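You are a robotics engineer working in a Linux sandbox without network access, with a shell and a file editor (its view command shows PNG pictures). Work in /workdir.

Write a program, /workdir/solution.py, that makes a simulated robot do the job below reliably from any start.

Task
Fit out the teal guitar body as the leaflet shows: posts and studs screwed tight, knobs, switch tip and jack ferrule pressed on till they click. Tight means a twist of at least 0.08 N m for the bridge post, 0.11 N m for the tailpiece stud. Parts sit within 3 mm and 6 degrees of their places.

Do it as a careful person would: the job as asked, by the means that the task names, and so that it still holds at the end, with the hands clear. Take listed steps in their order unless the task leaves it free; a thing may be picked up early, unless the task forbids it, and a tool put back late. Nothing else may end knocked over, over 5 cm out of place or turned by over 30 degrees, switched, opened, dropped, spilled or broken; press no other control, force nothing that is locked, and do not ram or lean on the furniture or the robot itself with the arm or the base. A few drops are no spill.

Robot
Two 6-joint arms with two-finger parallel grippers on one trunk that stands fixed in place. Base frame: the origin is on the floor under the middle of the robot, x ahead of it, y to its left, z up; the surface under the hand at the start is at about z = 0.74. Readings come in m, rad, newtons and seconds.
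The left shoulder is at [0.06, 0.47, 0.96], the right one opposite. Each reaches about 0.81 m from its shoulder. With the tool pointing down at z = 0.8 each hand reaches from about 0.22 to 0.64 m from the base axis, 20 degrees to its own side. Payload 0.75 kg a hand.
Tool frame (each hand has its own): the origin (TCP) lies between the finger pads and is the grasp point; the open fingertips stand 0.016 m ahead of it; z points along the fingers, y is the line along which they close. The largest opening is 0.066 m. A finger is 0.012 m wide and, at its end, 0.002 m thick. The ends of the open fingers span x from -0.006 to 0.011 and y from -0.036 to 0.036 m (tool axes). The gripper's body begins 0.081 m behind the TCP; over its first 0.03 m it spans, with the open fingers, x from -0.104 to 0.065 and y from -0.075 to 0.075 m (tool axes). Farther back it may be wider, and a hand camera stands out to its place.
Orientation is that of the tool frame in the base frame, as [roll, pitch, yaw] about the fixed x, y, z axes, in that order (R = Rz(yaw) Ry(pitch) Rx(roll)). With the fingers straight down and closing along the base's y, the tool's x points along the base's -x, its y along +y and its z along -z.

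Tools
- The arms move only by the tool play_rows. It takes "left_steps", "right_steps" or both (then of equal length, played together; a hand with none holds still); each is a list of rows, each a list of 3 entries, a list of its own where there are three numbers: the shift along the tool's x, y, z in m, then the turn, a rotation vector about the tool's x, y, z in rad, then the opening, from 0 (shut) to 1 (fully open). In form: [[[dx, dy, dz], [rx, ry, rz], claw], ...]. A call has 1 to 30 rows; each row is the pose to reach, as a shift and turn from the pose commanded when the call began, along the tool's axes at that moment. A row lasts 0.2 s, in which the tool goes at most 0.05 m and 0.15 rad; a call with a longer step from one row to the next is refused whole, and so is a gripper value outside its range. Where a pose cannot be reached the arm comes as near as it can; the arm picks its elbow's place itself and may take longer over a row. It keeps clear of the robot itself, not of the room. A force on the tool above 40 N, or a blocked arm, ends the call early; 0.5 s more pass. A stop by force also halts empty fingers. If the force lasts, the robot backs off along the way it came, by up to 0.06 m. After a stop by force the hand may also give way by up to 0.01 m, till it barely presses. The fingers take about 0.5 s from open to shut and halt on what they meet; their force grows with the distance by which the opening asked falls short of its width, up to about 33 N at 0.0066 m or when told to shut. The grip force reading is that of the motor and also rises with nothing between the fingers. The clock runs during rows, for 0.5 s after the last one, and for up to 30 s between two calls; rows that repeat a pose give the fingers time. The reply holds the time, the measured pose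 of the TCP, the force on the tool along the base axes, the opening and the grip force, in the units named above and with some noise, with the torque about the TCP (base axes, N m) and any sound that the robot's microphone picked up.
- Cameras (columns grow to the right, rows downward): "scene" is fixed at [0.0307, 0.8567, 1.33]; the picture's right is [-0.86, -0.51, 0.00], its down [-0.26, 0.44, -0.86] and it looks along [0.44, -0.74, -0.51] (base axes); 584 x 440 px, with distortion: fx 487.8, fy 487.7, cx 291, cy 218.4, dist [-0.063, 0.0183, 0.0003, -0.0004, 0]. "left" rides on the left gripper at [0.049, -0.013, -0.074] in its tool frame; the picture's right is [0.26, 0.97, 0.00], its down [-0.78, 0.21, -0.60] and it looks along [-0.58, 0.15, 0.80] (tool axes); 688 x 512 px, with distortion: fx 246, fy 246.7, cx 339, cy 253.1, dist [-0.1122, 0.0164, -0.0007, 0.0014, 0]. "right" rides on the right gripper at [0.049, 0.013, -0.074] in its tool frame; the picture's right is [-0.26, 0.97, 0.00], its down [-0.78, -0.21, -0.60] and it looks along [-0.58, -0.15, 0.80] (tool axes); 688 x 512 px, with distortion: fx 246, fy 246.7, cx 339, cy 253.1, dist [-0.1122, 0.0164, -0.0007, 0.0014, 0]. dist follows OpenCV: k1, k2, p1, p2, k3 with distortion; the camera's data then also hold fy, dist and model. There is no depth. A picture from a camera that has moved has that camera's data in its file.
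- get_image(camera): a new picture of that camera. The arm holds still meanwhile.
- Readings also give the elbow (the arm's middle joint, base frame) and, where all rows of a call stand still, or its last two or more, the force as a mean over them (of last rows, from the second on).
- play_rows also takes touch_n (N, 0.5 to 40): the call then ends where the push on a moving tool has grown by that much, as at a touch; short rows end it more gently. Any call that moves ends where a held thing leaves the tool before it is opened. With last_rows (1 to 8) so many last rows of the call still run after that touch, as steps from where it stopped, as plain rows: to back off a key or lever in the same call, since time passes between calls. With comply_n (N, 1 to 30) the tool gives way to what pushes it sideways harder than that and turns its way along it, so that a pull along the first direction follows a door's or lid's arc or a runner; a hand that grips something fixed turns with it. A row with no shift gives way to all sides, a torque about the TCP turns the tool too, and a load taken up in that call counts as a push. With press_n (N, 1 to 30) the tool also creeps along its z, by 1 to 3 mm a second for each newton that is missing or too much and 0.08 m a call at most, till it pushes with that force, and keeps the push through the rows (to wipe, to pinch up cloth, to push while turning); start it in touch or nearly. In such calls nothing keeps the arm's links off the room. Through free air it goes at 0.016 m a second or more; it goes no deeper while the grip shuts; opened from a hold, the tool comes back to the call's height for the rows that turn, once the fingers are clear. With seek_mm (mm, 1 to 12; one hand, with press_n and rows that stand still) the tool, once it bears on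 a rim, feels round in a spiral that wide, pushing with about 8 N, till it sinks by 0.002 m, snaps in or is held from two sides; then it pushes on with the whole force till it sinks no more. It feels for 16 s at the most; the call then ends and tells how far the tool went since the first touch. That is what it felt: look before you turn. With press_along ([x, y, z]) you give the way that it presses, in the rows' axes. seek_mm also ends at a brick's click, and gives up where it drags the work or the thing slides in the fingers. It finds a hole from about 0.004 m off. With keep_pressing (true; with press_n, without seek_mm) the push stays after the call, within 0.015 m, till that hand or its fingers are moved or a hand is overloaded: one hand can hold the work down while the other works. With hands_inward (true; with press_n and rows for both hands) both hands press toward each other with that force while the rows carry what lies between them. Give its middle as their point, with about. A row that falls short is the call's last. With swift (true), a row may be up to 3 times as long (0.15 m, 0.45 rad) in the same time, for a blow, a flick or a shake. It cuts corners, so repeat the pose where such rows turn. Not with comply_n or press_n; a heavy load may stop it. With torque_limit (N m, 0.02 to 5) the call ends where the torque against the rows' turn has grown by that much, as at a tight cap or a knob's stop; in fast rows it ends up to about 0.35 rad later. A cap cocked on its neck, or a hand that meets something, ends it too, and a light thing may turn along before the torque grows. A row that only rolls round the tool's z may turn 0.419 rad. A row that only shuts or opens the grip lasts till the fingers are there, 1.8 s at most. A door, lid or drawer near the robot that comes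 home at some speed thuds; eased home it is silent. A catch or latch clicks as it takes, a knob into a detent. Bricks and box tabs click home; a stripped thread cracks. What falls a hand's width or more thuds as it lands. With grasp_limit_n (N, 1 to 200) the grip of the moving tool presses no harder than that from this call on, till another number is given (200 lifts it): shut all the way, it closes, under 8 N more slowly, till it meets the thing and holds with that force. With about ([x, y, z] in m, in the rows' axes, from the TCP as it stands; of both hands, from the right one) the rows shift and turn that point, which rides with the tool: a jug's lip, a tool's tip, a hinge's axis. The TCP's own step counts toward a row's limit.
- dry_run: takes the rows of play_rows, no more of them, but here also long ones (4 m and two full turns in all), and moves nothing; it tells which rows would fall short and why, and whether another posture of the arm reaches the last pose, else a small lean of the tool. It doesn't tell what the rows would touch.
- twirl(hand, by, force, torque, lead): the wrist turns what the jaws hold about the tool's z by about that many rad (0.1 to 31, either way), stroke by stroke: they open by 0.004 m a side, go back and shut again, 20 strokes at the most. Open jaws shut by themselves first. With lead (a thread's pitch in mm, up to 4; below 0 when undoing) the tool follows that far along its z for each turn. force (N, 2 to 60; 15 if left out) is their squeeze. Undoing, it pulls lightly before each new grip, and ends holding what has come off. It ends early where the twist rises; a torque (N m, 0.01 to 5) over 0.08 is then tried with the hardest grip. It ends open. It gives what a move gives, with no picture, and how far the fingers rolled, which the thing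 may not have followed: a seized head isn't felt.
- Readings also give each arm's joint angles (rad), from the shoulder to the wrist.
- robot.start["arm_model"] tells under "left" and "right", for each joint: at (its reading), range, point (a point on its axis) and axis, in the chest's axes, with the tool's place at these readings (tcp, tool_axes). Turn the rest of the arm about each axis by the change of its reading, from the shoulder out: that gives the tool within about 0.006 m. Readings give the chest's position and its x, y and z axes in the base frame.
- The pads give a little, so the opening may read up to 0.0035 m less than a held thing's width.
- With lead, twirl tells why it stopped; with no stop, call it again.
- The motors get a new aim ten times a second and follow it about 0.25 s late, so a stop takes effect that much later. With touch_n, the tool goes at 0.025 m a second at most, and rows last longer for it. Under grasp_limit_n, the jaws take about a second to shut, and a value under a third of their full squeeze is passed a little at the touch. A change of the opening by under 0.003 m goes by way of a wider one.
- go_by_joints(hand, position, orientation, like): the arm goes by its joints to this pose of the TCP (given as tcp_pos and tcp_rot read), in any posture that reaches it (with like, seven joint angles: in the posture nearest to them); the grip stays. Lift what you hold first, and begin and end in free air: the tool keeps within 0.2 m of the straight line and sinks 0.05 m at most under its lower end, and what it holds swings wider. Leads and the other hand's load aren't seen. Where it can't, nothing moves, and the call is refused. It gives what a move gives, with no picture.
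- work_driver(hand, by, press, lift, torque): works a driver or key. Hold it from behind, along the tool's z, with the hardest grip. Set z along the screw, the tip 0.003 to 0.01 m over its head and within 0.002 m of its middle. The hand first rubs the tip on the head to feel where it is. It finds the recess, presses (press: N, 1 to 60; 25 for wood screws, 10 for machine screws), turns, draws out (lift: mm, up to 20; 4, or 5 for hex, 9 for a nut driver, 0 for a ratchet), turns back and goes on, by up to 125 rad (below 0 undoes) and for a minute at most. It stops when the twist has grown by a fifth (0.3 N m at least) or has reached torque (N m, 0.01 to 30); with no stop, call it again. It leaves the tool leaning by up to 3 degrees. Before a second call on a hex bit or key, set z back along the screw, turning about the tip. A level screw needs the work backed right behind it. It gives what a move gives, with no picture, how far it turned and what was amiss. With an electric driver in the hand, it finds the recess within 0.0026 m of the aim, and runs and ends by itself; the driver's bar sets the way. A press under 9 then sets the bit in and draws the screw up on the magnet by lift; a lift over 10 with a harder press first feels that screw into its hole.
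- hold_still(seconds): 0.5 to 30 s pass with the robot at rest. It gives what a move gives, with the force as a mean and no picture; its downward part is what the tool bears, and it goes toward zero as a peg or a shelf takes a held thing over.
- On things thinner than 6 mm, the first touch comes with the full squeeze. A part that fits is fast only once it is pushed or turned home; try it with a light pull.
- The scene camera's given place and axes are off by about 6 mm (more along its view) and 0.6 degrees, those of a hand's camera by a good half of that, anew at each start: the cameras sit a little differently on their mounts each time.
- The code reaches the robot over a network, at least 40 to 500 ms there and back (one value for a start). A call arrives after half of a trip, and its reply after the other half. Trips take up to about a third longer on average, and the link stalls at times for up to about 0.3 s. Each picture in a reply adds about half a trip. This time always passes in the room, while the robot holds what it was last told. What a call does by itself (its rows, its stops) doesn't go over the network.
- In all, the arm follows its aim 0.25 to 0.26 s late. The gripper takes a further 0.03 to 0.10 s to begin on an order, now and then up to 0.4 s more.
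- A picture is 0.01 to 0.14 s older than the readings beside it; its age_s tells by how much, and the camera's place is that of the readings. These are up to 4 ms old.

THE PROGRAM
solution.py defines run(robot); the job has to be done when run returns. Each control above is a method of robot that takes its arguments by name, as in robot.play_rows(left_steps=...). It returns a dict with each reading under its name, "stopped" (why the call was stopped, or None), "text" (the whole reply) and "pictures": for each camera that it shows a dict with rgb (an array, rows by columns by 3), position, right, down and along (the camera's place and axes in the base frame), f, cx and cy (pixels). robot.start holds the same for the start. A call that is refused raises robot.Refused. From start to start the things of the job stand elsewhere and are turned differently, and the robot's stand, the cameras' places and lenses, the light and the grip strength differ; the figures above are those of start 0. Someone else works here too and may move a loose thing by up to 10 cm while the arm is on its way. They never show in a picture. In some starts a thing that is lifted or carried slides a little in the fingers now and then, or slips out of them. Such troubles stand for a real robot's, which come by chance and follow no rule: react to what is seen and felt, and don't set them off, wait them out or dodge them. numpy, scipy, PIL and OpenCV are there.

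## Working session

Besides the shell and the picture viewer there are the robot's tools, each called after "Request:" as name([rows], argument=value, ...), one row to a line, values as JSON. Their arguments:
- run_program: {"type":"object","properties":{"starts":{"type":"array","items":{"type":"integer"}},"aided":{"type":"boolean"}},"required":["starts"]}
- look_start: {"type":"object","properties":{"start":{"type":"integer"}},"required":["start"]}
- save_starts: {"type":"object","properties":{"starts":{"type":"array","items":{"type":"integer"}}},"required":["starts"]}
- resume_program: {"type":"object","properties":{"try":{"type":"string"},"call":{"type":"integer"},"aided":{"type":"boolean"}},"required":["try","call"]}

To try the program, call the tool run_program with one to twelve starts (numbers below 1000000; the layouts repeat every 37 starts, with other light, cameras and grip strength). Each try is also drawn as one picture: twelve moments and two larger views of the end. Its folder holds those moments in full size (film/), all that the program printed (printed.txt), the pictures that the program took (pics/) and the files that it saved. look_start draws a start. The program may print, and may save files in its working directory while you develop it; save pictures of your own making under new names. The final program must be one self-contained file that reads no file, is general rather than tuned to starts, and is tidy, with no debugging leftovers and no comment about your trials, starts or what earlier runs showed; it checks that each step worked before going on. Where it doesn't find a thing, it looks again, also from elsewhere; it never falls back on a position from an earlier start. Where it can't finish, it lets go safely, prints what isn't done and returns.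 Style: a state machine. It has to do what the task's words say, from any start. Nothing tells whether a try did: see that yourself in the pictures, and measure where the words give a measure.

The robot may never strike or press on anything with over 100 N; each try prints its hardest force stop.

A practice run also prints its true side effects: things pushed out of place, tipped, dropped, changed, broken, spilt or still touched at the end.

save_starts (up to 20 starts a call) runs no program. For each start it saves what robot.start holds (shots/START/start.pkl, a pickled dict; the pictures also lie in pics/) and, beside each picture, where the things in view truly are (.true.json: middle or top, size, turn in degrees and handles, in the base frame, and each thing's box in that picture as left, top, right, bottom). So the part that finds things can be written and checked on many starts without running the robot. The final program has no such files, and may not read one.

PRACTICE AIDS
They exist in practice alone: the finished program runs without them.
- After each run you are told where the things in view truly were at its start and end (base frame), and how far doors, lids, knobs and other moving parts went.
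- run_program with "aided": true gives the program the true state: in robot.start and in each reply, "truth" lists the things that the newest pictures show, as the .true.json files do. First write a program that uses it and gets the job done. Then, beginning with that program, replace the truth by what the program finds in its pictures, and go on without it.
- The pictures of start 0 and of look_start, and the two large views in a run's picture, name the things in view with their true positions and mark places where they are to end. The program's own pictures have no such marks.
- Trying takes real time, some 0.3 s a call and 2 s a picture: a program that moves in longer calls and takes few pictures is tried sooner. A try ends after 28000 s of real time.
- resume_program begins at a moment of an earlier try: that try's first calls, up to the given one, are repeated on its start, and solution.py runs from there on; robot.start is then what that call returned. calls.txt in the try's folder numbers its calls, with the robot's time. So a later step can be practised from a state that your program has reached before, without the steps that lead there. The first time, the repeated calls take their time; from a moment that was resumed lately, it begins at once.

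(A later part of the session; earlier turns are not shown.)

```bash
cd /workdir/dev && cat src/e_arm.py src/f_bench.py
```

```text
# ---------------------------------------------------------------- the arms

DOWN = np.diag([-1.0, 1, -1])
PAD_END = np.array([FINGER_OFFSET, 0, FINGERTIP])


class Arm:
    """Moves one hand through true poses and takes its pictures."""

    STIFFNESS = np.array([600, 290, 280, 250, 110, 35.0])
    LONGEST = 0.6

    def __init__(self, robot, readings, calibration, name):
        self.robot, self.readings, self.calibration, self.name = robot, readings, calibration, name
        self.side = 1 if name == "left" else -1
        shoulder = np.add(readings["chest position"], readings["arm_model"][name]["point"][1])
        self.linkage = Linkage(shoulder.round(3))
        self.command, self.opening, self.clicked = self.read(), FULL_GAP, False
        self.mount = inverse(self.read()) @ camera_of(readings["pictures"][name])

    def reading(self, what):
        return np.array(self.readings[f"{self.name}_{what}"], float)

    def read(self):
        return frame(self.reading("tcp_pos"), Rotation.from_euler("xyz", self.reading("tcp_rot")).as_matrix())

    @property
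    def pose(self):
        return self.calibration.true_pose(self, self.read())

    @property
    def gap(self):
        return float(self.reading("finger_gap"))

    def joints(self, pose=None):
        """The joint angles as they read now, or as they would read at a true pose."""
        if pose is None:
            return self.linkage.joints(self.read())
        wrist = self.linkage.wrist(pose)
        pose = shifted(pose, wrist * (1, 1, 0) * min(0, self.LONGEST / norm(wrist) - 1))
        return self.linkage.joints(self.calibration.read_pose(self, pose))

    def strain(self, poses):
        """How awkward poses are for the arm; infinite where they are out of its range."""
        q, stretch = self.linkage.joints(poses), self.linkage.stretch(poses)
        shares = np.maximum(0, [(stretch - 0.57) / 0.026, (0.24 - stretch) / 0.08, (abs(q[..., 3]) - 1.2) / 1.2,
                                (0.6 - q[..., 4]) / 0.3, (q[..., 4] - 1.85) / 0.22, (abs(q[..., 5]) - 2.3) / 0.58])
        return np.where(shares.max(0) < 1, (shares ** 2).sum(0) + 0.1 * abs(q[..., 5]), np.inf)

    def over(self, point, yaw=None, lean=0.0):
        """The pose that points down at a point, leaning away from the shoulder."""
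        x, y, _ = point - self.linkage.shoulder
        outward, yaw = np.arctan2(y, x), -0.26 * self.side if yaw is None else yaw
        return frame(point, rot_z(outward) @ rot_y(-lean) @ rot_z(yaw - outward) @ DOWN)

    def call(self, control, **arguments):
        reply = getattr(self.robot, control)(**arguments)
        self.readings.update(reply)
        heard = str(reply.get("heard"))
        self.clicked = (self.clicked or "snap" in heard) and heard.rfind("pop") <= heard.rfind("snap")
        return reply

    def picture(self):
        return Shot(self.robot.get_image(camera=self.name)["pictures"][self.name])

    def look(self):
        shot, pose = self.picture(), self.pose
        shot.camera = pose @ self.mount
        return without_hand(shot, pose, self.gap)

    def find_mount(self):
        """Finds the camera's place on the hand from the outline of the open fingers."""
        shot = self.picture()
        shot.camera = self.mount
        fit = fit_shape([shot], finger_shape(self.gap), np.eye(4), looseness(5, 0.22),
                        (30, 20, 12, 7, 4, 2, 1.5), self.mount[:3, 3])
        if fit.support > 0.85:
            self.mount = inverse(fit.pose) @ self.mount
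        return fit.support > 0.85

    def lags(self, q):
        """By how much an aim must lead each joint: against its weight, and against its friction."""
        tool, points, _ = self.linkage.chain(q)
        reach, forearm = norm((points[3] + tool[:3, 3] - 2 * points[0])[:2]) / 2, norm((points[3] - points[2])[:2])
        return (np.array([0, -0.04 * reach, -0.03 * forearm, 0, 0, 0]),
                np.array([0.0015, 0.003 + 0.021 * reach, 0.005, 0.002, 0.002, 0.002]))

    def aim(self, pose, push=0.0, sinking=1):
        """The command with which the hand sinks (or rises) to a pose and bears down there with a force."""
        q = self.joints(pose)
        weight, friction = self.lags(q)
        give = push * self.linkage.jacobian(q)[2] / self.STIFFNESS
        return self.linkage.tool(q + weight + sinking * friction * np.eye(6)[1] - give)

    def play(self, commands, **options):
        """Leads the command through the given ones; tells whether it got to the end."""
        for first in range(0, len(commands), 30):
            steps = [inverse(self.command) @ command for command in commands[first:first + 30]]
            rows = [[step[:3, 3].tolist(), rot_vector(step[:3, :3]).tolist(), self.opening / FULL_GAP] for step in steps]
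            if self.call("play_rows", **{f"{self.name}_steps": rows}, **options)["stopped"]:
                self.jump(self.aim(self.pose, sinking=0))
                return False
            self.command = commands[first + len(steps) - 1]
        return True

    def slide(self, *commands, step=30 * MM, **options):
        """Leads the command along straight lines."""
        rows = []
        for start, end in zip((self.command, *commands), commands):
            twist = twist_between(start, end)
            count = int(max(norm(twist[:3]) / step, norm(twist[3:]) / 0.145)) + 1
            rows += [twisted(start, twist * k / count) for k in range(1, count)] + [end]
        return self.play(rows, **options)

    def miss(self, pose, point=PAD_END):
        """The twist that is left from the tool to a pose, taken at a point of the tool."""
        return twist_between(self.pose @ frame(point), pose @ frame(point))

    def rise(self, by, step=12 * MM):
        """Takes up the shoulder's slack and goes straight up."""
        return self.slide(*(self.aim(shifted(self.pose, UP * height), sinking=-1) for height in (0, by)), step=step)

    def jump(self, command):
        """Sets the command outright. Rows only ever add to it, and after a stop it is not known exactly."""
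        q, s = self.linkage.joints(command), -self.side
        try:
            done = not self.call("go_by_joints", hand=self.name, position=command[:3, 3].tolist(),
                                 orientation=Rotation.from_matrix(command[:3, :3]).as_euler("xyz").tolist(),
                                 like=[s * q[0], q[1], 0.0, q[2], s * q[3], q[4], s * q[5]])["stopped"]
        except self.robot.Refused:
            done = False
        self.command = command if done else self.aim(self.pose, sinking=0)
        return done

    def swing(self, pose):
        """Goes by the joints, through free air."""
        goal = self.joints(pose)
        weight, friction = self.lags(goal)
        command = self.linkage.tool(goal + weight + friction * np.sign(goal - self.joints()))
        return self.jump(command) or self.slide(command) and self.jump(command)

    def grip(self, opening, **options):
        self.opening = float(np.clip(opening, 0, FULL_GAP))
        return self.play([self.command], **options)

    def roll(self, angle, axis, opening, pace, **options):
        """Sets the fingers and turns them about a line through the wrist; tells why it stopped early, if it did."""
        def turned(by):
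            return twisted(np.eye(4), np.r_[0, 0, 0, by * axis], -self.linkage.HAND * UP)
        before, self.opening = self.joints()[5], opening
        turns = np.linspace(0, angle, min(30, int(abs(angle) / pace) + 2))
        rows = [[turned(by)[:3, 3].round(7).tolist(), (by * axis).tolist(), opening / FULL_GAP] for by in turns]
        stop = self.call("play_rows", **{f"{self.name}_steps": rows}, **options)["stopped"] or ""
        self.command = self.command @ turned(self.joints()[5] - before if stop else angle)
        if stop:
            self.jump(self.command if "torque" in stop else self.aim(self.pose, sinking=0))
        return stop

    def travel(self, goal, relief, points, margin):
        """Goes up, across and down to a pose, so that the tool's points clear the relief by a margin."""
        start, shares = self.pose, np.linspace(0, 1, 81)
        first, last = self.linkage.joints(start), self.linkage.joints(goal)
        path = np.array([self.linkage.tool(first + share * (last - first)) for share in shares])
        path[:, :3, 3] = start[:3, 3] + shares[:, None] * (goal - start)[:3, 3]
        turn = max(norm(twist_between(a, b)[3:]) for a, b in zip(path, path[1:]))
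        stride = int(np.clip(min(0.135 / (turn + 1e-6), 80 * 36 * MM / (norm((goal - start)[:3, 3]) + 1e-6)), 1, 80))
        path[:, 2, 3] += np.maximum(0, relief.overlap(points, path) + margin)
        path[-1, 2, 3] = max(path[-1, 2, 3], goal[2, 3] + 12 * MM)
        path[:, 2, 3] = maximum_filter1d(path[:, 2, 3], 4 * stride + 1)
        rising = [self.aim(pose, sinking=-1) for pose in (start, path[0], path[0]) if path[0, 2, 3] > start[2, 3] + 5 * MM]
        across = [self.aim(pose, sinking=0) for pose in path[::-stride][::-1]]
        sinking = [self.aim(shifted(goal, UP * height)) for height in np.array([60, 35, 18, 7, 0]) * MM
                   if height <= path[-1, 2, 3] - goal[2, 3] + 1e-6]
        return self.slide(*rising, *across, self.aim(path[-1], sinking=-0.5), *sinking, step=45 * MM)


def camera_of(picture):
    left, _, right = np.linalg.svd(np.array([picture["right"], picture["down"], picture["along"]], float).T)
    return frame(picture["position"], left @ right)


# ---------------------------------------------------------------- room for the hands

class Relief:
    """The height of everything on the table, as a raster, and widened by several margins."""

    LOW, CELL, SIZE = np.array([0.0, -0.9]), 1.5 * MM, (700, 1200)
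    MARGINS = {1: 30.0, 2: 1.5, 4: 0.4, 7: 0.15}    # cells, and the cost of coming that near

    def __init__(self):
        self.heights = np.full(self.SIZE, TABLE, np.float32)

    def cells(self, points):
        return np.clip(((points[..., :2] - self.LOW) / self.CELL).round().astype(np.int32), 0, np.subtract(self.SIZE, 1))

    def add(self, points, convex=True):
        """Raises the area within the points to the highest of them."""
        cells = self.cells(points)
        (top, left), (bottom, right) = cells.min(0), cells.max(0) + 1
        outline = np.ascontiguousarray((cells - (top, left))[:, ::-1], np.int32)
        area = np.zeros((bottom - top, right - left), np.float32)
        cv2.fillPoly(area, [cv2.convexHull(outline) if convex else outline], float(points[:, 2].max()))
        self.heights[top:bottom, left:right] = np.maximum(self.heights[top:bottom, left:right], area)

    @cached_property
    def layers(self):
        discs = [cv2.getStructuringElement(cv2.MORPH_ELLIPSE, (2 * n + 1, 2 * n + 1)) for n in self.MARGINS]
        return np.dstack([cv2.dilate(self.heights, disc) for disc in discs])

    def depths(self, points, poses):
        """For each pose and margin, how deep the deepest of the points lies."""
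        placed = points @ np.swapaxes(poses[:, :3, :3], 1, 2) + poses[:, None, :3, 3]
        cells = self.cells(placed)
        return (self.layers[cells[..., 0], cells[..., 1]] - placed[..., 2:].astype(np.float32)).max(1)

    def overlap(self, points, poses):
        return self.depths(points, poses)[:, -1]

    def cost(self, points, poses):
        """The fingertips may just reach the floor; anything deeper counts."""
        return np.clip(self.depths(points, poses) / MM - 2, 0, 1) @ list(self.MARGINS.values())


def hand_points(opening):
    """Points on the lower side of a hand, in the tool's frame."""
    corners = np.array([[(4.9, 0, 16), (-4.9, 0, 16), (-4.9, 2, 16), (4.9, 2, 16)],
                        [(21, 4.5, -38), (-24.5, 5.3, -38), (-18, 26, -38), (21, 26, -38)]], float)
    corners = np.concatenate([corners, (corners + np.roll(corners, 1, 1)) / 2], 1)
    finger = np.concatenate([corners[0] + share * (corners[1] - corners[0]) for share in np.linspace(0, 1, 7) ** 1.5])
    finger = finger * MM + (FINGER_OFFSET, opening / 2, 0)
    housing = [(x, y, -72) for x in (-108, -70, -35, 0, 35) for y in (-78, -40, 0, 40, 78) if x > -50 or abs(y) < 50]
    housing += [(68, y, -64) for y in (-35, 0, 35)]
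    return np.r_[finger, finger * (1, -1, 1), np.array(housing) * MM]


# ---------------------------------------------------------------- what is known of the bench

@dataclass(eq=False)
class Part:
    kind: Kind
    pose: np.ndarray
    step: Step = None       # set once the part is in its seat
    fast: bool = False      # whether it is home there

    @property
    def middle(self):
        return apply(self.pose, self.kind.middle)

    @property
    def top(self):
        return np.concatenate(self.solids())[:, 2].max()

    def solids(self):
        return list(self.kind.shape.solids(self.pose))


def tidied(kind, pose):
    """An almost upright pose made level; a lying round part turned so that its y is level."""
    if tilt_of(pose) < 0.1:
        return frame(apply(pose, kind.middle) - kind.middle, rot_z(yaw_of(pose)))
    if kind.period:
        return pose
    return frame(pose[:3, 3], rot_z(np.arctan2(pose[1, 2], pose[0, 2])) @ rot_y(tilt_of(pose)))


class Bench:
    """The body, the parts and the fixtures, as the cameras have found them."""

    SIDES = {"left": (GUARD, WASHER, VOLUME_KNOB, TONE_KNOB, FERRULE, TIP),
             "right": (RACK, RING, BRIDGE, TAILPIECE, BLACK_PICKUP, SILVER_PICKUP, POST, STUD)}

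    def __init__(self, robot):
        self.readings = dict(robot.start)
        self.calibration = Calibration(frame((0.47, 0.08, FACE), rot_z(-np.pi / 2)))
        self.arms = [Arm(robot, self.readings, self.calibration, name) for name in self.SIDES]
        self.parts, self.decoys = [], []
        self.fixtures = []      # convex clouds of points

    @property
    def body(self):
        return self.calibration.body()

    def missing(self, kind):
        return max(1, sum(step.kind is kind for step in LEAFLET)) - sum(part.kind is kind for part in self.parts)

    def floors(self, points):
        """The height of the table or of the body's face under some points."""
        return np.where(depth_in_body(apply(inverse(self.body), points)) > 0, FACE, TABLE)

    def solids(self, but=None):
        return [solid for part in self.parts if part is not but for solid in part.solids()]

    def relief(self, but=None):
        relief = Relief()
        relief.add(apply(self.body, BODY.rim * MM), convex=False)
        for solid in [*BODY.solids(self.body), *self.fixtures, *self.solids(but)]:
            relief.add(solid)
        return relief

    def add_leaflet(self, shots):
        stand = find_leaflet(shots, self.body)
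        self.fixtures.append(apply(stand, np.array(list(product((0, 150), (-214, 214), [3]))) * MM))
        for up in range(0, 300, 15):
            strip = [on_leaflet(*corner) - (5 * MM, 0, 0) for corner in product((-217, 217), (up, up + 15))]
            self.fixtures.append(apply(stand, np.array(strip)))

    def learn(self, arm, fit):
        """Improves the calibration by a fit of the body. All that was placed by means of the old one moves along."""
        old, new = copy(self.calibration), self.calibration
        new.learn(arm, arm.read(), inverse(arm.pose) @ fit.pose, fit.information)

        def drift(point):
            if self.floors(point[None])[0] == FACE:
                return new.body() @ inverse(old.body())
            seer = self.arms[int(point[1] < 0)]
            tool = seer.over(np.array([min(point[0], 0.56), point[1], 0.9]))
            change = new.true_pose(seer, tool) @ inverse(old.true_pose(seer, tool))
            return twisted(np.eye(4), np.r_[(apply(change, point) - point)[:2], 0, 0, 0, yaw_of(change)], point)

        for part in self.parts + self.decoys:
            part.pose = drift(part.middle) @ part.pose
        self.fixtures = [apply(drift(solid.mean(0)), solid) for solid in self.fixtures]

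    def find_body(self, arm):
        """Finds the body with an arm whose errors are not known yet."""
        fit = search_body(arm.look(), self.body, arm.pose[:3, 3])
        if fit.support > 0.7:
            self.learn(arm, fit)
        return fit.support > 0.7

    def look(self, arm, reaches=(4, 2.5, 1.5, 1.5)):
        """Takes a shot, and improves the calibration by what it shows of the body, which may have been nudged."""
        shot, pivot = arm.look(), arm.pose[:3, 3]
        clear = shot.without([solid for solid in self.solids() if solid[:, 2].max() > FACE])
        prior = np.linalg.inv(25 * self.calibration.doubt(arm, arm.read()))
        fit = fit_shape([clear], BODY, self.body, prior, reaches, pivot)
        if fit.support < 0.65 and fit.length > 200:
            nudged = search_shape([clear], BODY, self.body, looseness((5, 5, 0.3), (0.1, 0.1, 1.5)), 0.75, 20)
            if nudged.support > max(0.65, fit.support + 0.2):
                self.calibration.loosen_body(5 * MM)
                fit = fit_shape([clear], BODY, nudged.pose, prior, reaches, pivot)
        if fit.support > 0.65 and fit.length > 200:
            self.learn(arm, fit)
            shot.camera = arm.pose @ arm.mount
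        return shot

    def sightings(self, shots, patch, kind, floor, tilt):
        """Parts that the shots seem to show on a floor, each with its merit."""
        prior = looseness((3, 3, 1.5), 8) if tilt else looseness((3, 3, 1), (0.3, 0.3, 3))
        for guess in spot(shots, patch, kind, floor, np.radians(tilt), 10 if kind is TIP else 4):
            fit = fit_shape(shots, kind.shape, guess, prior, (3, 2, 1.5), apply(guess, kind.middle))
            part = Part(kind, tidied(kind, fit.pose))
            known = any(decoy.kind is kind and apart(decoy.pose, part.pose) < 5 * MM
                        and decoy.pose[:3, 2] @ part.pose[:3, 2] > 0.9 for decoy in self.decoys)
            if not known and (self.floors(part.middle[None])[0] == FACE) == (floor == FACE):
                yield fit.support / kind.support - 2 * colour_misfit(shots, kind, fit.pose) - 0.1 * bool(tilt), part

    def search(self, shots, patch, kind, floors):
        """Adds the missing parts of a kind that the shots show."""
        known = [*BODY.solids(self.body), *self.solids(), *self.fixtures * (kind.shelf == TABLE)]
        shots = [shot.without(known, 1) for shot in shots]
        sightings, found = [], []
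        for tilt, floor in product((0, *kind.rests), floors):
            sightings += self.sightings(shots, patch, kind, floor, tilt)
            found = []
            for merit, part in sorted(sightings, key=lambda sighting: -sighting[0]):
                if merit > 0.65 and all(norm(part.middle - other.middle) > 22 * MM for _, other in found):
                    found.append((merit, part))
            found = found[:self.missing(kind)]
            if len(found) == self.missing(kind) and all(merit > 0.9 for merit, _ in found):
                break
        self.parts += [part for _, part in found]

    def confirm(self, shot, part):
        """Corrects a loose part's pose by a close shot; tells whether it is there."""
        kind, lying = part.kind, tilt_of(part.pose) > 0.1
        prior = looseness((3, 3, 1), 5 if lying else (0.3, 0.3, 2))
        fit = search_shape([shot], kind.shape, part.pose, prior, 0.85 * kind.support, 20, part.middle)
        if fit.support > 0.62 * kind.support:
            part.pose = tidied(kind, fit.pose)
        return fit.support > 0.62 * kind.support

    def examine(self, shots, part):
        """The fit of a part where it should sit, unless there is a clearly better one round about."""
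        kind, others = part.kind, [solid for solid in self.solids(but=part) if solid[:, 2].max() > part.top + 3 * MM]
        shape = kind.shape.above((FACE - part.pose[2, 3]) / MM - 0.5)
        shots = [shot.without(others, 1) for shot in shots]
        seated = search_shape(shots, shape, part.pose, looseness((0.6, 0.6, 1), 0.7), kind.support, 4, part.middle)
        best = search_shape(shots, shape, part.pose, looseness((2.5, 2.5, 4), 6), kind.support, 25, part.middle)
        return best if best.support > seated.support + 0.1 else seated
```

```bash
cd /workdir/dev && cat src/g_plan.py; sed -n 1,260p src/h_job.py
```

```text
# ---------------------------------------------------------------- the way of a part to its seat

SPARE = 11 * MM     # by how much the fingers open beyond a part's width


@dataclass
class Grasp:
    tool: np.ndarray    # the tool's pose in the part's frame
    width: float
    cost: float
    seats: bool


def grasp_on(kind, grip, pitch, roll=0.0, skew=0.0):
    """The tool leans about the line on which it closes by the pitch, and across it by the roll."""
    axes = rot_z(grip.heading + skew) @ rot_x(roll) @ rot_y(pitch) @ DOWN
    along_pad = FINGER_OFFSET - (kind.height < 4 * MM) * np.clip(20 * axes[2, 0], -3, 3) * MM
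    tool = frame((np.array(grip.point) + 3 * UP) * MM, axes) @ frame((-along_pad, 0, 3 * MM - FINGERTIP))
    half = (grip.width * MM + SPARE) / 2
    lowest = apply(tool, PAD_END + list(product((-4.9 * MM, 4.9 * MM), (-half, half), [0])))[:, 2].min()
    floor = min(grip.point[2], 3) if roll else grip.point[2]
    tool = shifted(tool, UP * (floor * MM - lowest))
    bite = kind.height - apply(tool, PAD_END)[2] - abs(np.sin(roll)) * grip.width * MM / 2
    cost = grip.cost + 1.5 * bool(roll or skew) + 12 * (roll ** 2 + skew ** 2) + (np.inf if roll and bite < 3 * MM else 0)
    return Grasp(tool, grip.width * MM, cost, grip.seats and not (roll or skew))


def grasps_on(kind):
    pitches = np.radians(np.arange(-88, 89, 4) if kind.rests else np.arange(-48, 49, 4))
    slants = np.radians([0, -11, 11, -22, 22] if kind.period == np.pi else [0])
    grasps = [grasp_on(kind, *choice) for choice in product(kind.grips, pitches, slants, slants)]
    return [grasp for grasp in grasps if grasp.cost < np.inf]


class Route:
    """The places where a part can be set down and taken anew, each with the cost of going on from there."""

    REGRASP, HOPELESS = 4.0, 25.0

    def __init__(self, bench, part, step):
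        self.bench, self.kind, self.relief = bench, part.kind, bench.relief(but=part)
        grasps = grasps_on(part.kind)
        taking = self.costs(part.pose, grasps) + [grasp.cost for grasp in grasps]
        handy = set(np.argsort(taking.min(0))[:70]) | {n for n, grasp in enumerate(grasps) if grasp.seats}
        self.grasps, self.taking = [grasps[n] for n in sorted(handy)], taking[:, sorted(handy)]
        self.places = [bench.body @ step.seat(), *self.stages(part)]
        self.leaving = np.array([self.costs(place, self.grasps) for place in self.places])
        self.leaving[0] += [0 if grasp.seats else np.inf for grasp in self.grasps]
        self.onward = np.r_[0, np.full(len(self.places) - 1, np.inf)]
        retaking = self.leaving[1:] + [grasp.cost for grasp in self.grasps] + self.REGRASP
        for _ in range(3):
            self.onward[1:] = (retaking + self.remainder()).min((1, 2))

    def remainder(self):
        """For each arm and grasp, the cost of the best way on."""
        return (self.leaving + self.onward[:, None, None]).min(0)

    def stages(self, part):
        """Free level places in the middle, where both hands reach, and on the part's own side."""
        body, kind = self.bench.body, self.kind
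        spots = np.array([(body[0, 3] + x, y, 0) for x in np.arange(-0.17, 0.1, 0.008) for y in np.arange(-0.44, 0.44, 0.008)])
        spots[:, 2] = self.bench.floors(spots)
        rough = self.bench.relief(but=part)
        for hollow in BODY.hollows:
            rough.add(apply(body, hollow) + 2 * MM * UP)
        rests = [spun(yaw) for yaw in np.arange(0, kind.period or 0.1, np.pi / 6)]
        if tilt_of(part.pose) > 0.5 and kind.rests:
            lying = kind.resting(np.radians(min(kind.rests, key=lambda tilt: abs(tilt - 75))))
            rests += [spun(yaw) @ lying for yaw in np.arange(8) * np.pi / 4]
        for rest in rests:
            poses = np.tile(rest, (len(spots), 1, 1))
            poses[:, :3, 3] += spots
            footprint = np.r_[kind.filling[:60], np.concatenate(list(kind.shape.solids(np.eye(4))))]
            footprint = apply(inverse(rest), apply(rest, footprint) * (1, 1, 0))
            poses = poses[rough.depths(footprint, poses)[:, 2] < 0.7 * MM]
            for anchor, count in (((0.37, 0), 3), ((0.42, 0.3 * np.sign(part.pose[1, 3])), 2)):
                near = poses[np.argsort(norm((poses[:, :2, 3] - anchor) * (0.6, 1), axis=1))]
                for _ in range(count if kind.period else 2 * count):
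                    yield from near[:1]
                    near = near[norm(near[:, :2, 3] - near[:1, :2, 3], axis=1) > 30 * MM]

    def ease(self, arm, tools, opening):
        """The cost of each of an array of tool poses."""
        costs = arm.strain(tools) + 6 * np.arccos(np.clip(-tools[..., 2, 2], -1, 1)) ** 2
        if not self.kind.period:
            costs[abs(tools[..., 2, 1]) > 0.2] = np.inf
        fine = costs < self.HOPELESS
        if fine.any():
            costs[fine] += self.relief.cost(hand_points(opening), tools[fine])
        return costs

    def costs(self, pose, grasps):
        """For each arm and grasp, the cost of holding the part at a pose."""
        tools = pose @ self.kind.turns[:, None] @ np.array([grasp.tool for grasp in grasps])
        widths, costs = np.array([grasp.width for grasp in grasps]), np.zeros((2, len(grasps)))
        for (n, arm), width in product(enumerate(self.bench.arms), set(widths)):
            costs[n, widths == width] = self.ease(arm, tools[:, widths == width], width + SPARE).min(0)
        return costs

    def best_turn(self, arm, pose, tool, opening):
        """The cost of the easiest among the part's equal poses, and the turn to it."""
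        costs = self.ease(arm, pose @ self.kind.turns @ tool, opening)
        return costs.min(), self.kind.turns[costs.argmin()]

    def first_grasp(self):
        """The arm and the grasp to begin with, and the cost of the whole way."""
        costs = self.taking + self.remainder()
        arm, grasp = np.unravel_index(costs.argmin(), costs.shape)
        return self.bench.arms[arm], self.grasps[grasp], costs.min()

    def destination(self, arm, hold, seats):
        """The number of the best place for the part as it is held, and its turn there."""
        options = [self.best_turn(arm, place, inverse(hold), arm.gap + SPARE) for place in self.places]
        costs = np.array([cost for cost, _ in options]) + self.onward
        best = costs[1:].argmin() + 1
        if seats and costs[0] <= costs[best] + 1:
            best = 0
        return best, options[best][1]


# ---------------------------------------------------------------- a part in the hand

class Load:
    """A part and the hand that holds it, or is about to, on the way down to a target.

    The target is a pose of the part in the body's frame, the hold its pose in the tool's frame.
    Heights are those of the part's base over the target, in mm.
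    """

    def __init__(self, bench, arm, part, hold):
        self.bench, self.arm, self.part, self.hold = bench, arm, part, hold
        self.target, self.offset, self.anchor, self.gap = np.eye(4), np.zeros(6), np.zeros(3), 0.0

    def lost(self):
        self.part.pose = self.arm.pose @ self.hold
        return self.arm.gap < max(1.5 * MM, min(self.gap - 6 * MM, 0.6 * self.gap))

    def goal(self, height):
        return shifted(self.bench.body @ self.target @ inverse(self.hold), UP * height * MM)

    def error(self):
        """The twist from the target to the part's base."""
        return -self.arm.miss(self.goal(0), self.hold[:3, 3])

    def height(self):
        return self.error()[2] / MM

    def off_centre(self):
        """How far the part's ends lie beside their places, in mm."""
        error, kind = self.error(), self.part.kind
        return (norm(error[:2]) + abs(error[5]) * kind.radius * 0.8 * bool(kind.period)) / MM

    def sway(self, tool):
        """The lean that leaves the wrist over its anchor. The big joints stick, so the wrist does the fine work."""
        return np.cross(UP, self.anchor - self.arm.linkage.wrist(tool)) / 0.22

    def hover(self, height, relief, points, margin):
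        self.offset, self.anchor = np.zeros(6), self.arm.linkage.wrist(self.goal(0))
        return self.arm.travel(self.goal(height), relief, points, margin)

    def command(self, height, push=0.0, aside=0.0):
        base = apply(self.goal(height), self.hold[:3, 3])
        twist = self.offset + aside
        twist[3:5] = self.sway(twisted(self.goal(height), twist, base))[:2]
        return self.arm.aim(twisted(self.goal(height), twist, base), push)

    def sink(self, height, push=0.0):
        return self.arm.slide(self.command(height, push), step=4 * MM)

    def line_up(self, *heights):
        for height in heights:
            self.sink(height)
            self.offset -= (self.error() - np.eye(6)[2] * height * MM) * (0.7, 0.7, 0.5, 0, 0, 0.7)
            self.offset = np.clip(self.offset, -0.008, 0.008)

    def settle(self, height, level, low, high):
        """Comes to rest in free air, at most so many mm beside, below and above a height."""
        for attempt in range(3):
            if attempt:
                self.arm.rise(9 * MM, 6 * MM)
            self.line_up(*(height + above for above in (9, 4) if self.height() > height + above + 2))
            for _ in range(5):
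                self.line_up(height + (high - low) / 2 + 0.3)
                if self.height() < height - low:
                    break
                if self.off_centre() < level and self.height() < height + high:
                    return True
            else:
                break
        return False

    def stir(self, top, bottom, radius, push):
        """Bears down while the aim goes round a small circle, beginning on the shoulder's side."""
        x, y, _ = -self.arm.linkage.wrist(self.arm.pose)
        kind, count = self.part.kind, max(6, int(4 * radius))
        circle = np.zeros((count + 1, 6))
        circle[:-1, :3] = around(radius * MM, count) @ rot_z(np.arctan2(y, x) - 2).T
        circle[:-1, 5] = bool(kind.period) * 0.3 * radius * MM / kind.radius * np.sin(np.arange(count) * np.pi / 2)
        heights = np.maximum(top + (bottom - top) * np.arange(1, count + 2) / 5, bottom)
        self.arm.slide(*(self.command(height, push, aside) for height, aside in zip(heights, circle)))

    def feel_in(self, top, bottom):
        """Feels for the seat in growing circles; tells whether the part has sunk to the bottom height."""
        for n, radius in enumerate((1.1, 1.9, 2.7, 3.5)):
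            self.stir(bottom if n else top, bottom - 0.5, radius, min(1 + n, 3))
            if self.height() < bottom:
                return True
            self.offset -= 0.4 * self.error() * (1, 1, 0, 0, 0, 1)
        return False

    def work_down(self, bottom, slack):
        """Lets a part that has found its seat slide down; tells whether it has come near the bottom."""
        stalls = 0
        while not self.arm.clicked and self.height() > bottom + 0.5 and stalls < (1 if self.height() < bottom + slack else 3):
            before = self.height()
            self.stir(before, max(before - 5, bottom - 0.3), 1.1 + 0.9 * stalls, 2.5 + stalls)
            stalls += self.height() > before - 0.7
            self.offset -= 0.4 * self.error() * (1, 1, 0, 0, 0, 1)
        return self.arm.clicked or self.height() < bottom + slack and self.off_centre() < 3

    def inspect(self):
        """Looks how the part lies in the fingers; tells whether it was seen there."""
        arm, kind = self.arm, self.part.kind
        self.part.pose = arm.pose @ self.hold
        shot = self.bench.look(arm)
        tool, pinch = arm.pose, apply(arm.pose, PAD_END)
        firm = looseness((1.5, 0.3, 0.15), (0.2, 0.2, 1.5), tool[:3, :3])
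        fit = fit_shape([shot], kind.shape, tool @ self.hold, firm, pivot=pinch)
        slipped = search_shape([shot], kind.shape, fit.pose, looseness((2.5, 0.5, 2.5), (0.7, 7, 2), tool[:3, :3]),
                               0.85 * kind.support, 40, pinch)
        change = twist_between(fit.pose, slipped.pose)
        if slipped.support > fit.support + 0.05 and (norm(change[:3]) > 3 * MM or norm(change[3:]) > 0.04):
            fit = slipped
        if fit.support > 0.55 * kind.support:
            self.hold, self.part.pose = inverse(tool) @ fit.pose, fit.pose
        return fit.support > 0.55 * kind.support

    def let_go(self):
        arm = self.arm
        self.part.pose = tidied(self.part.kind, arm.pose @ self.hold)
        arm.slide(arm.aim(arm.pose, sinking=0))
        arm.grip(arm.gap + SPARE)
        arm.rise(30 * MM, 8 * MM)


class Screw(Load):
    """A screw that stands in its bushing, and the hand that turns it by rolling its wrist."""

    BRISK, STEADY, SLOW = 0.41, 0.1, 0.025      # rad in a row

    def __init__(self, bench, part):
        self.thread, self.home, seat = part.step.thread, part.step.home, bench.body @ part.step.seat()
        self.level, self.opening = (part.pose - bench.body)[2, 3] / MM, self.thread.grip.width * MM + 8 * MM
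        self.angle_left, self.proofs, self.misses = 2 * np.pi * (self.level - self.home) / self.thread.pitch, 0, 0
        pinch = apply(seat, np.array(self.thread.grip.point) * MM)
        arm = min(bench.arms, key=lambda each: norm(pinch - each.linkage.shoulder))
        beyond = norm((pinch - arm.linkage.shoulder)[:2]) - 0.584
        tool = arm.over(pinch, lean=max(0, beyond) / (arm.linkage.HAND + FINGERTIP)) @ frame(-FINGERTIP * UP)
        rolls = np.arange(-2.7, 2.71, 0.05)
        tools = np.array([tool @ spun(roll) for roll in rolls - arm.joints(tool)[5]])
        points = hand_points(self.opening)
        dips = pinch[2] - (tools[:, 2, :3] @ points.T + tools[:, 2, 3:]).min(1)
        fine = (dips < max(2.2 * MM, dips.min() + 1.9 * MM)) & (bench.relief(but=part).cost(points, tools) < Route.HOPELESS)
        runs = np.flatnonzero(np.diff(np.r_[0, fine, 0])).reshape(-1, 2)
        first, last = max(runs, key=np.ptp, default=(40, 68))
        super().__init__(bench, arm, part, inverse(tools[first]) @ seat)
        self.target, self.span = part.step.seat(0), rolls[last - 1] - rolls[first]
        self.on_axis = self.hold

    def centre(self):
        """Puts the open fingers round the screw, with the arm's weight off them."""
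        if self.off_centre() > 1.5 or not -1.0 < self.height() - self.level < 1.6:
            if self.height() < self.level - 1.0:
                self.arm.rise(7 * MM, 6 * MM)
            self.settle(self.level, 1.0, 0.6, 1.4)
            self.sink(self.level, -3)

    def stroke(self, angle, pace, squeeze, torque):
        """Turns the screw by an angle, or till it resists with the torque; tells whether it did.

        Only a plain roll can be brisk, but its axis runs near the edge of the pads, which would walk off
        a tight screw. A slow stroke therefore turns about the line from the wrist to the middle of the pads.
        """
        arm, brisk = self.arm, pace == self.BRISK
        slant = 0 if brisk else FINGER_OFFSET / (arm.linkage.HAND + FINGERTIP)
        self.hold, axis = twisted(self.on_axis, np.eye(6)[4] * slant, -arm.linkage.HAND * UP), rot_y(slant) @ UP
        self.centre()
        start = arm.joints()[5]
        stop = arm.roll(min(angle, self.span), axis, 0, pace, grasp_limit_n=squeeze, torque_limit=torque)
        turned, self.gap = arm.joints()[5] - start, arm.gap
        if not self.gripped():
            return False
        self.angle_left -= turned
        self.level = self.home + max(0, self.angle_left) / (2 * np.pi) * self.thread.pitch
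        self.part.pose = self.bench.body @ self.part.step.seat(self.level)
        if self.height() < self.home - 1.5:
            arm.grip(self.opening, grasp_limit_n=200)
            arm.rise(6 * MM, 6 * MM)
        arm.roll(-turned, axis, self.opening, max(pace, 0.145), grasp_limit_n=200)
        return "torque" in stop

    def gripped(self):
        return abs(self.gap / MM - self.thread.grip.width) < 5


# ---------------------------------------------------------------- the job

class State(Enum):
    SURVEY = auto()
    NEXT_STEP = auto()
    SEARCH = auto()
    PLAN = auto()
    APPROACH = auto()
    TAKE = auto()
    CARRY = auto()
    SET_DOWN = auto()
    INSERT = auto()
    PRESS = auto()
    PUSH_HOME = auto()
    REACH_SCREW = auto()
    RUN_DOWN = auto()
    TIGHTEN = auto()
    VERIFY = auto()
    WITHDRAW = auto()
    END = auto()


class Job:
    """The state machine. Each state is the method of its name, which returns the next state."""

    MOST_GRASPS, MOST_INSERTIONS, MOST_FASTENINGS = 12, 4, 4

    def __init__(self, robot):
        self.robot, self.bench = robot, Bench(robot)
        self.arm = self.step = self.part = self.route = self.grasp = self.turn = self.load = None
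        self.last_seen = None
        self.grasps = self.insertions = self.fastenings = self.searches = 0

    def run(self, state=State.SURVEY):
        while state is not State.END:
            state = getattr(self, state.name.lower())()

    def steps_left(self):
        return [step for step in LEAFLET if not any(part.step is step and part.fast for part in self.bench.parts)]

    def park(self, arm):
        if arm.pose[2, 3] < FACE + 70 * MM:
            arm.rise(FACE + 90 * MM - arm.pose[2, 3], 40 * MM)
        arm.swing(arm.over((0.32, 0.38 * arm.side, 0.94)))

    def use(self, arm):
        if self.arm not in (None, arm):
            self.park(self.arm)
        self.arm = arm

    def view(self, point, yaw=None, lean=0.0, **options):
        self.arm.swing(self.arm.over(point, yaw, lean))
        return self.bench.look(self.arm, **options)

    def view_of(self, spot, height, yaw=None):
        """A shot from over a spot, with the hand leaning as far as the reach demands."""
        arm, point = self.arm, spot + height * UP
        beyond = norm((point - arm.linkage.shoulder)[:2]) - 0.56
        arm.rise(max(0, min(point[2], FACE + 90 * MM) - arm.pose[2, 3]), 30 * MM)
        return self.view(point, yaw, np.clip(beyond / arm.linkage.HAND, 0, 0.6))

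    def calibrate(self, arm):
        """Finds the hand's camera and the arm's errors; returns the shots of the body."""
        side = arm.side
        for x, y in ((0.5, 0.4), (0.42, 0.25), (0.56, 0.5)):
            arm.swing(arm.over((x, y * side, 0.92)))
            if arm.find_mount():
                break
        for x, y in ((0.36, 0.11), (0.4, 0.06), (0.36, 0.2)):
            arm.swing(arm.over((x, 0.03 + y * side, 0.98)))
            if self.bench.find_body(arm):
                y = np.clip((self.bench.body[1, 3] - 0.05) * side + 0.08, 0.05, 0.3) * side
                return [self.view(point, yaw * side, reaches=(9, 6, 4, 3, 2, 1.5))
                        for point, yaw in (((0.44, y, 0.93), -1.5), ((0.42, y, 0.9), 0.6))]
        return []
```

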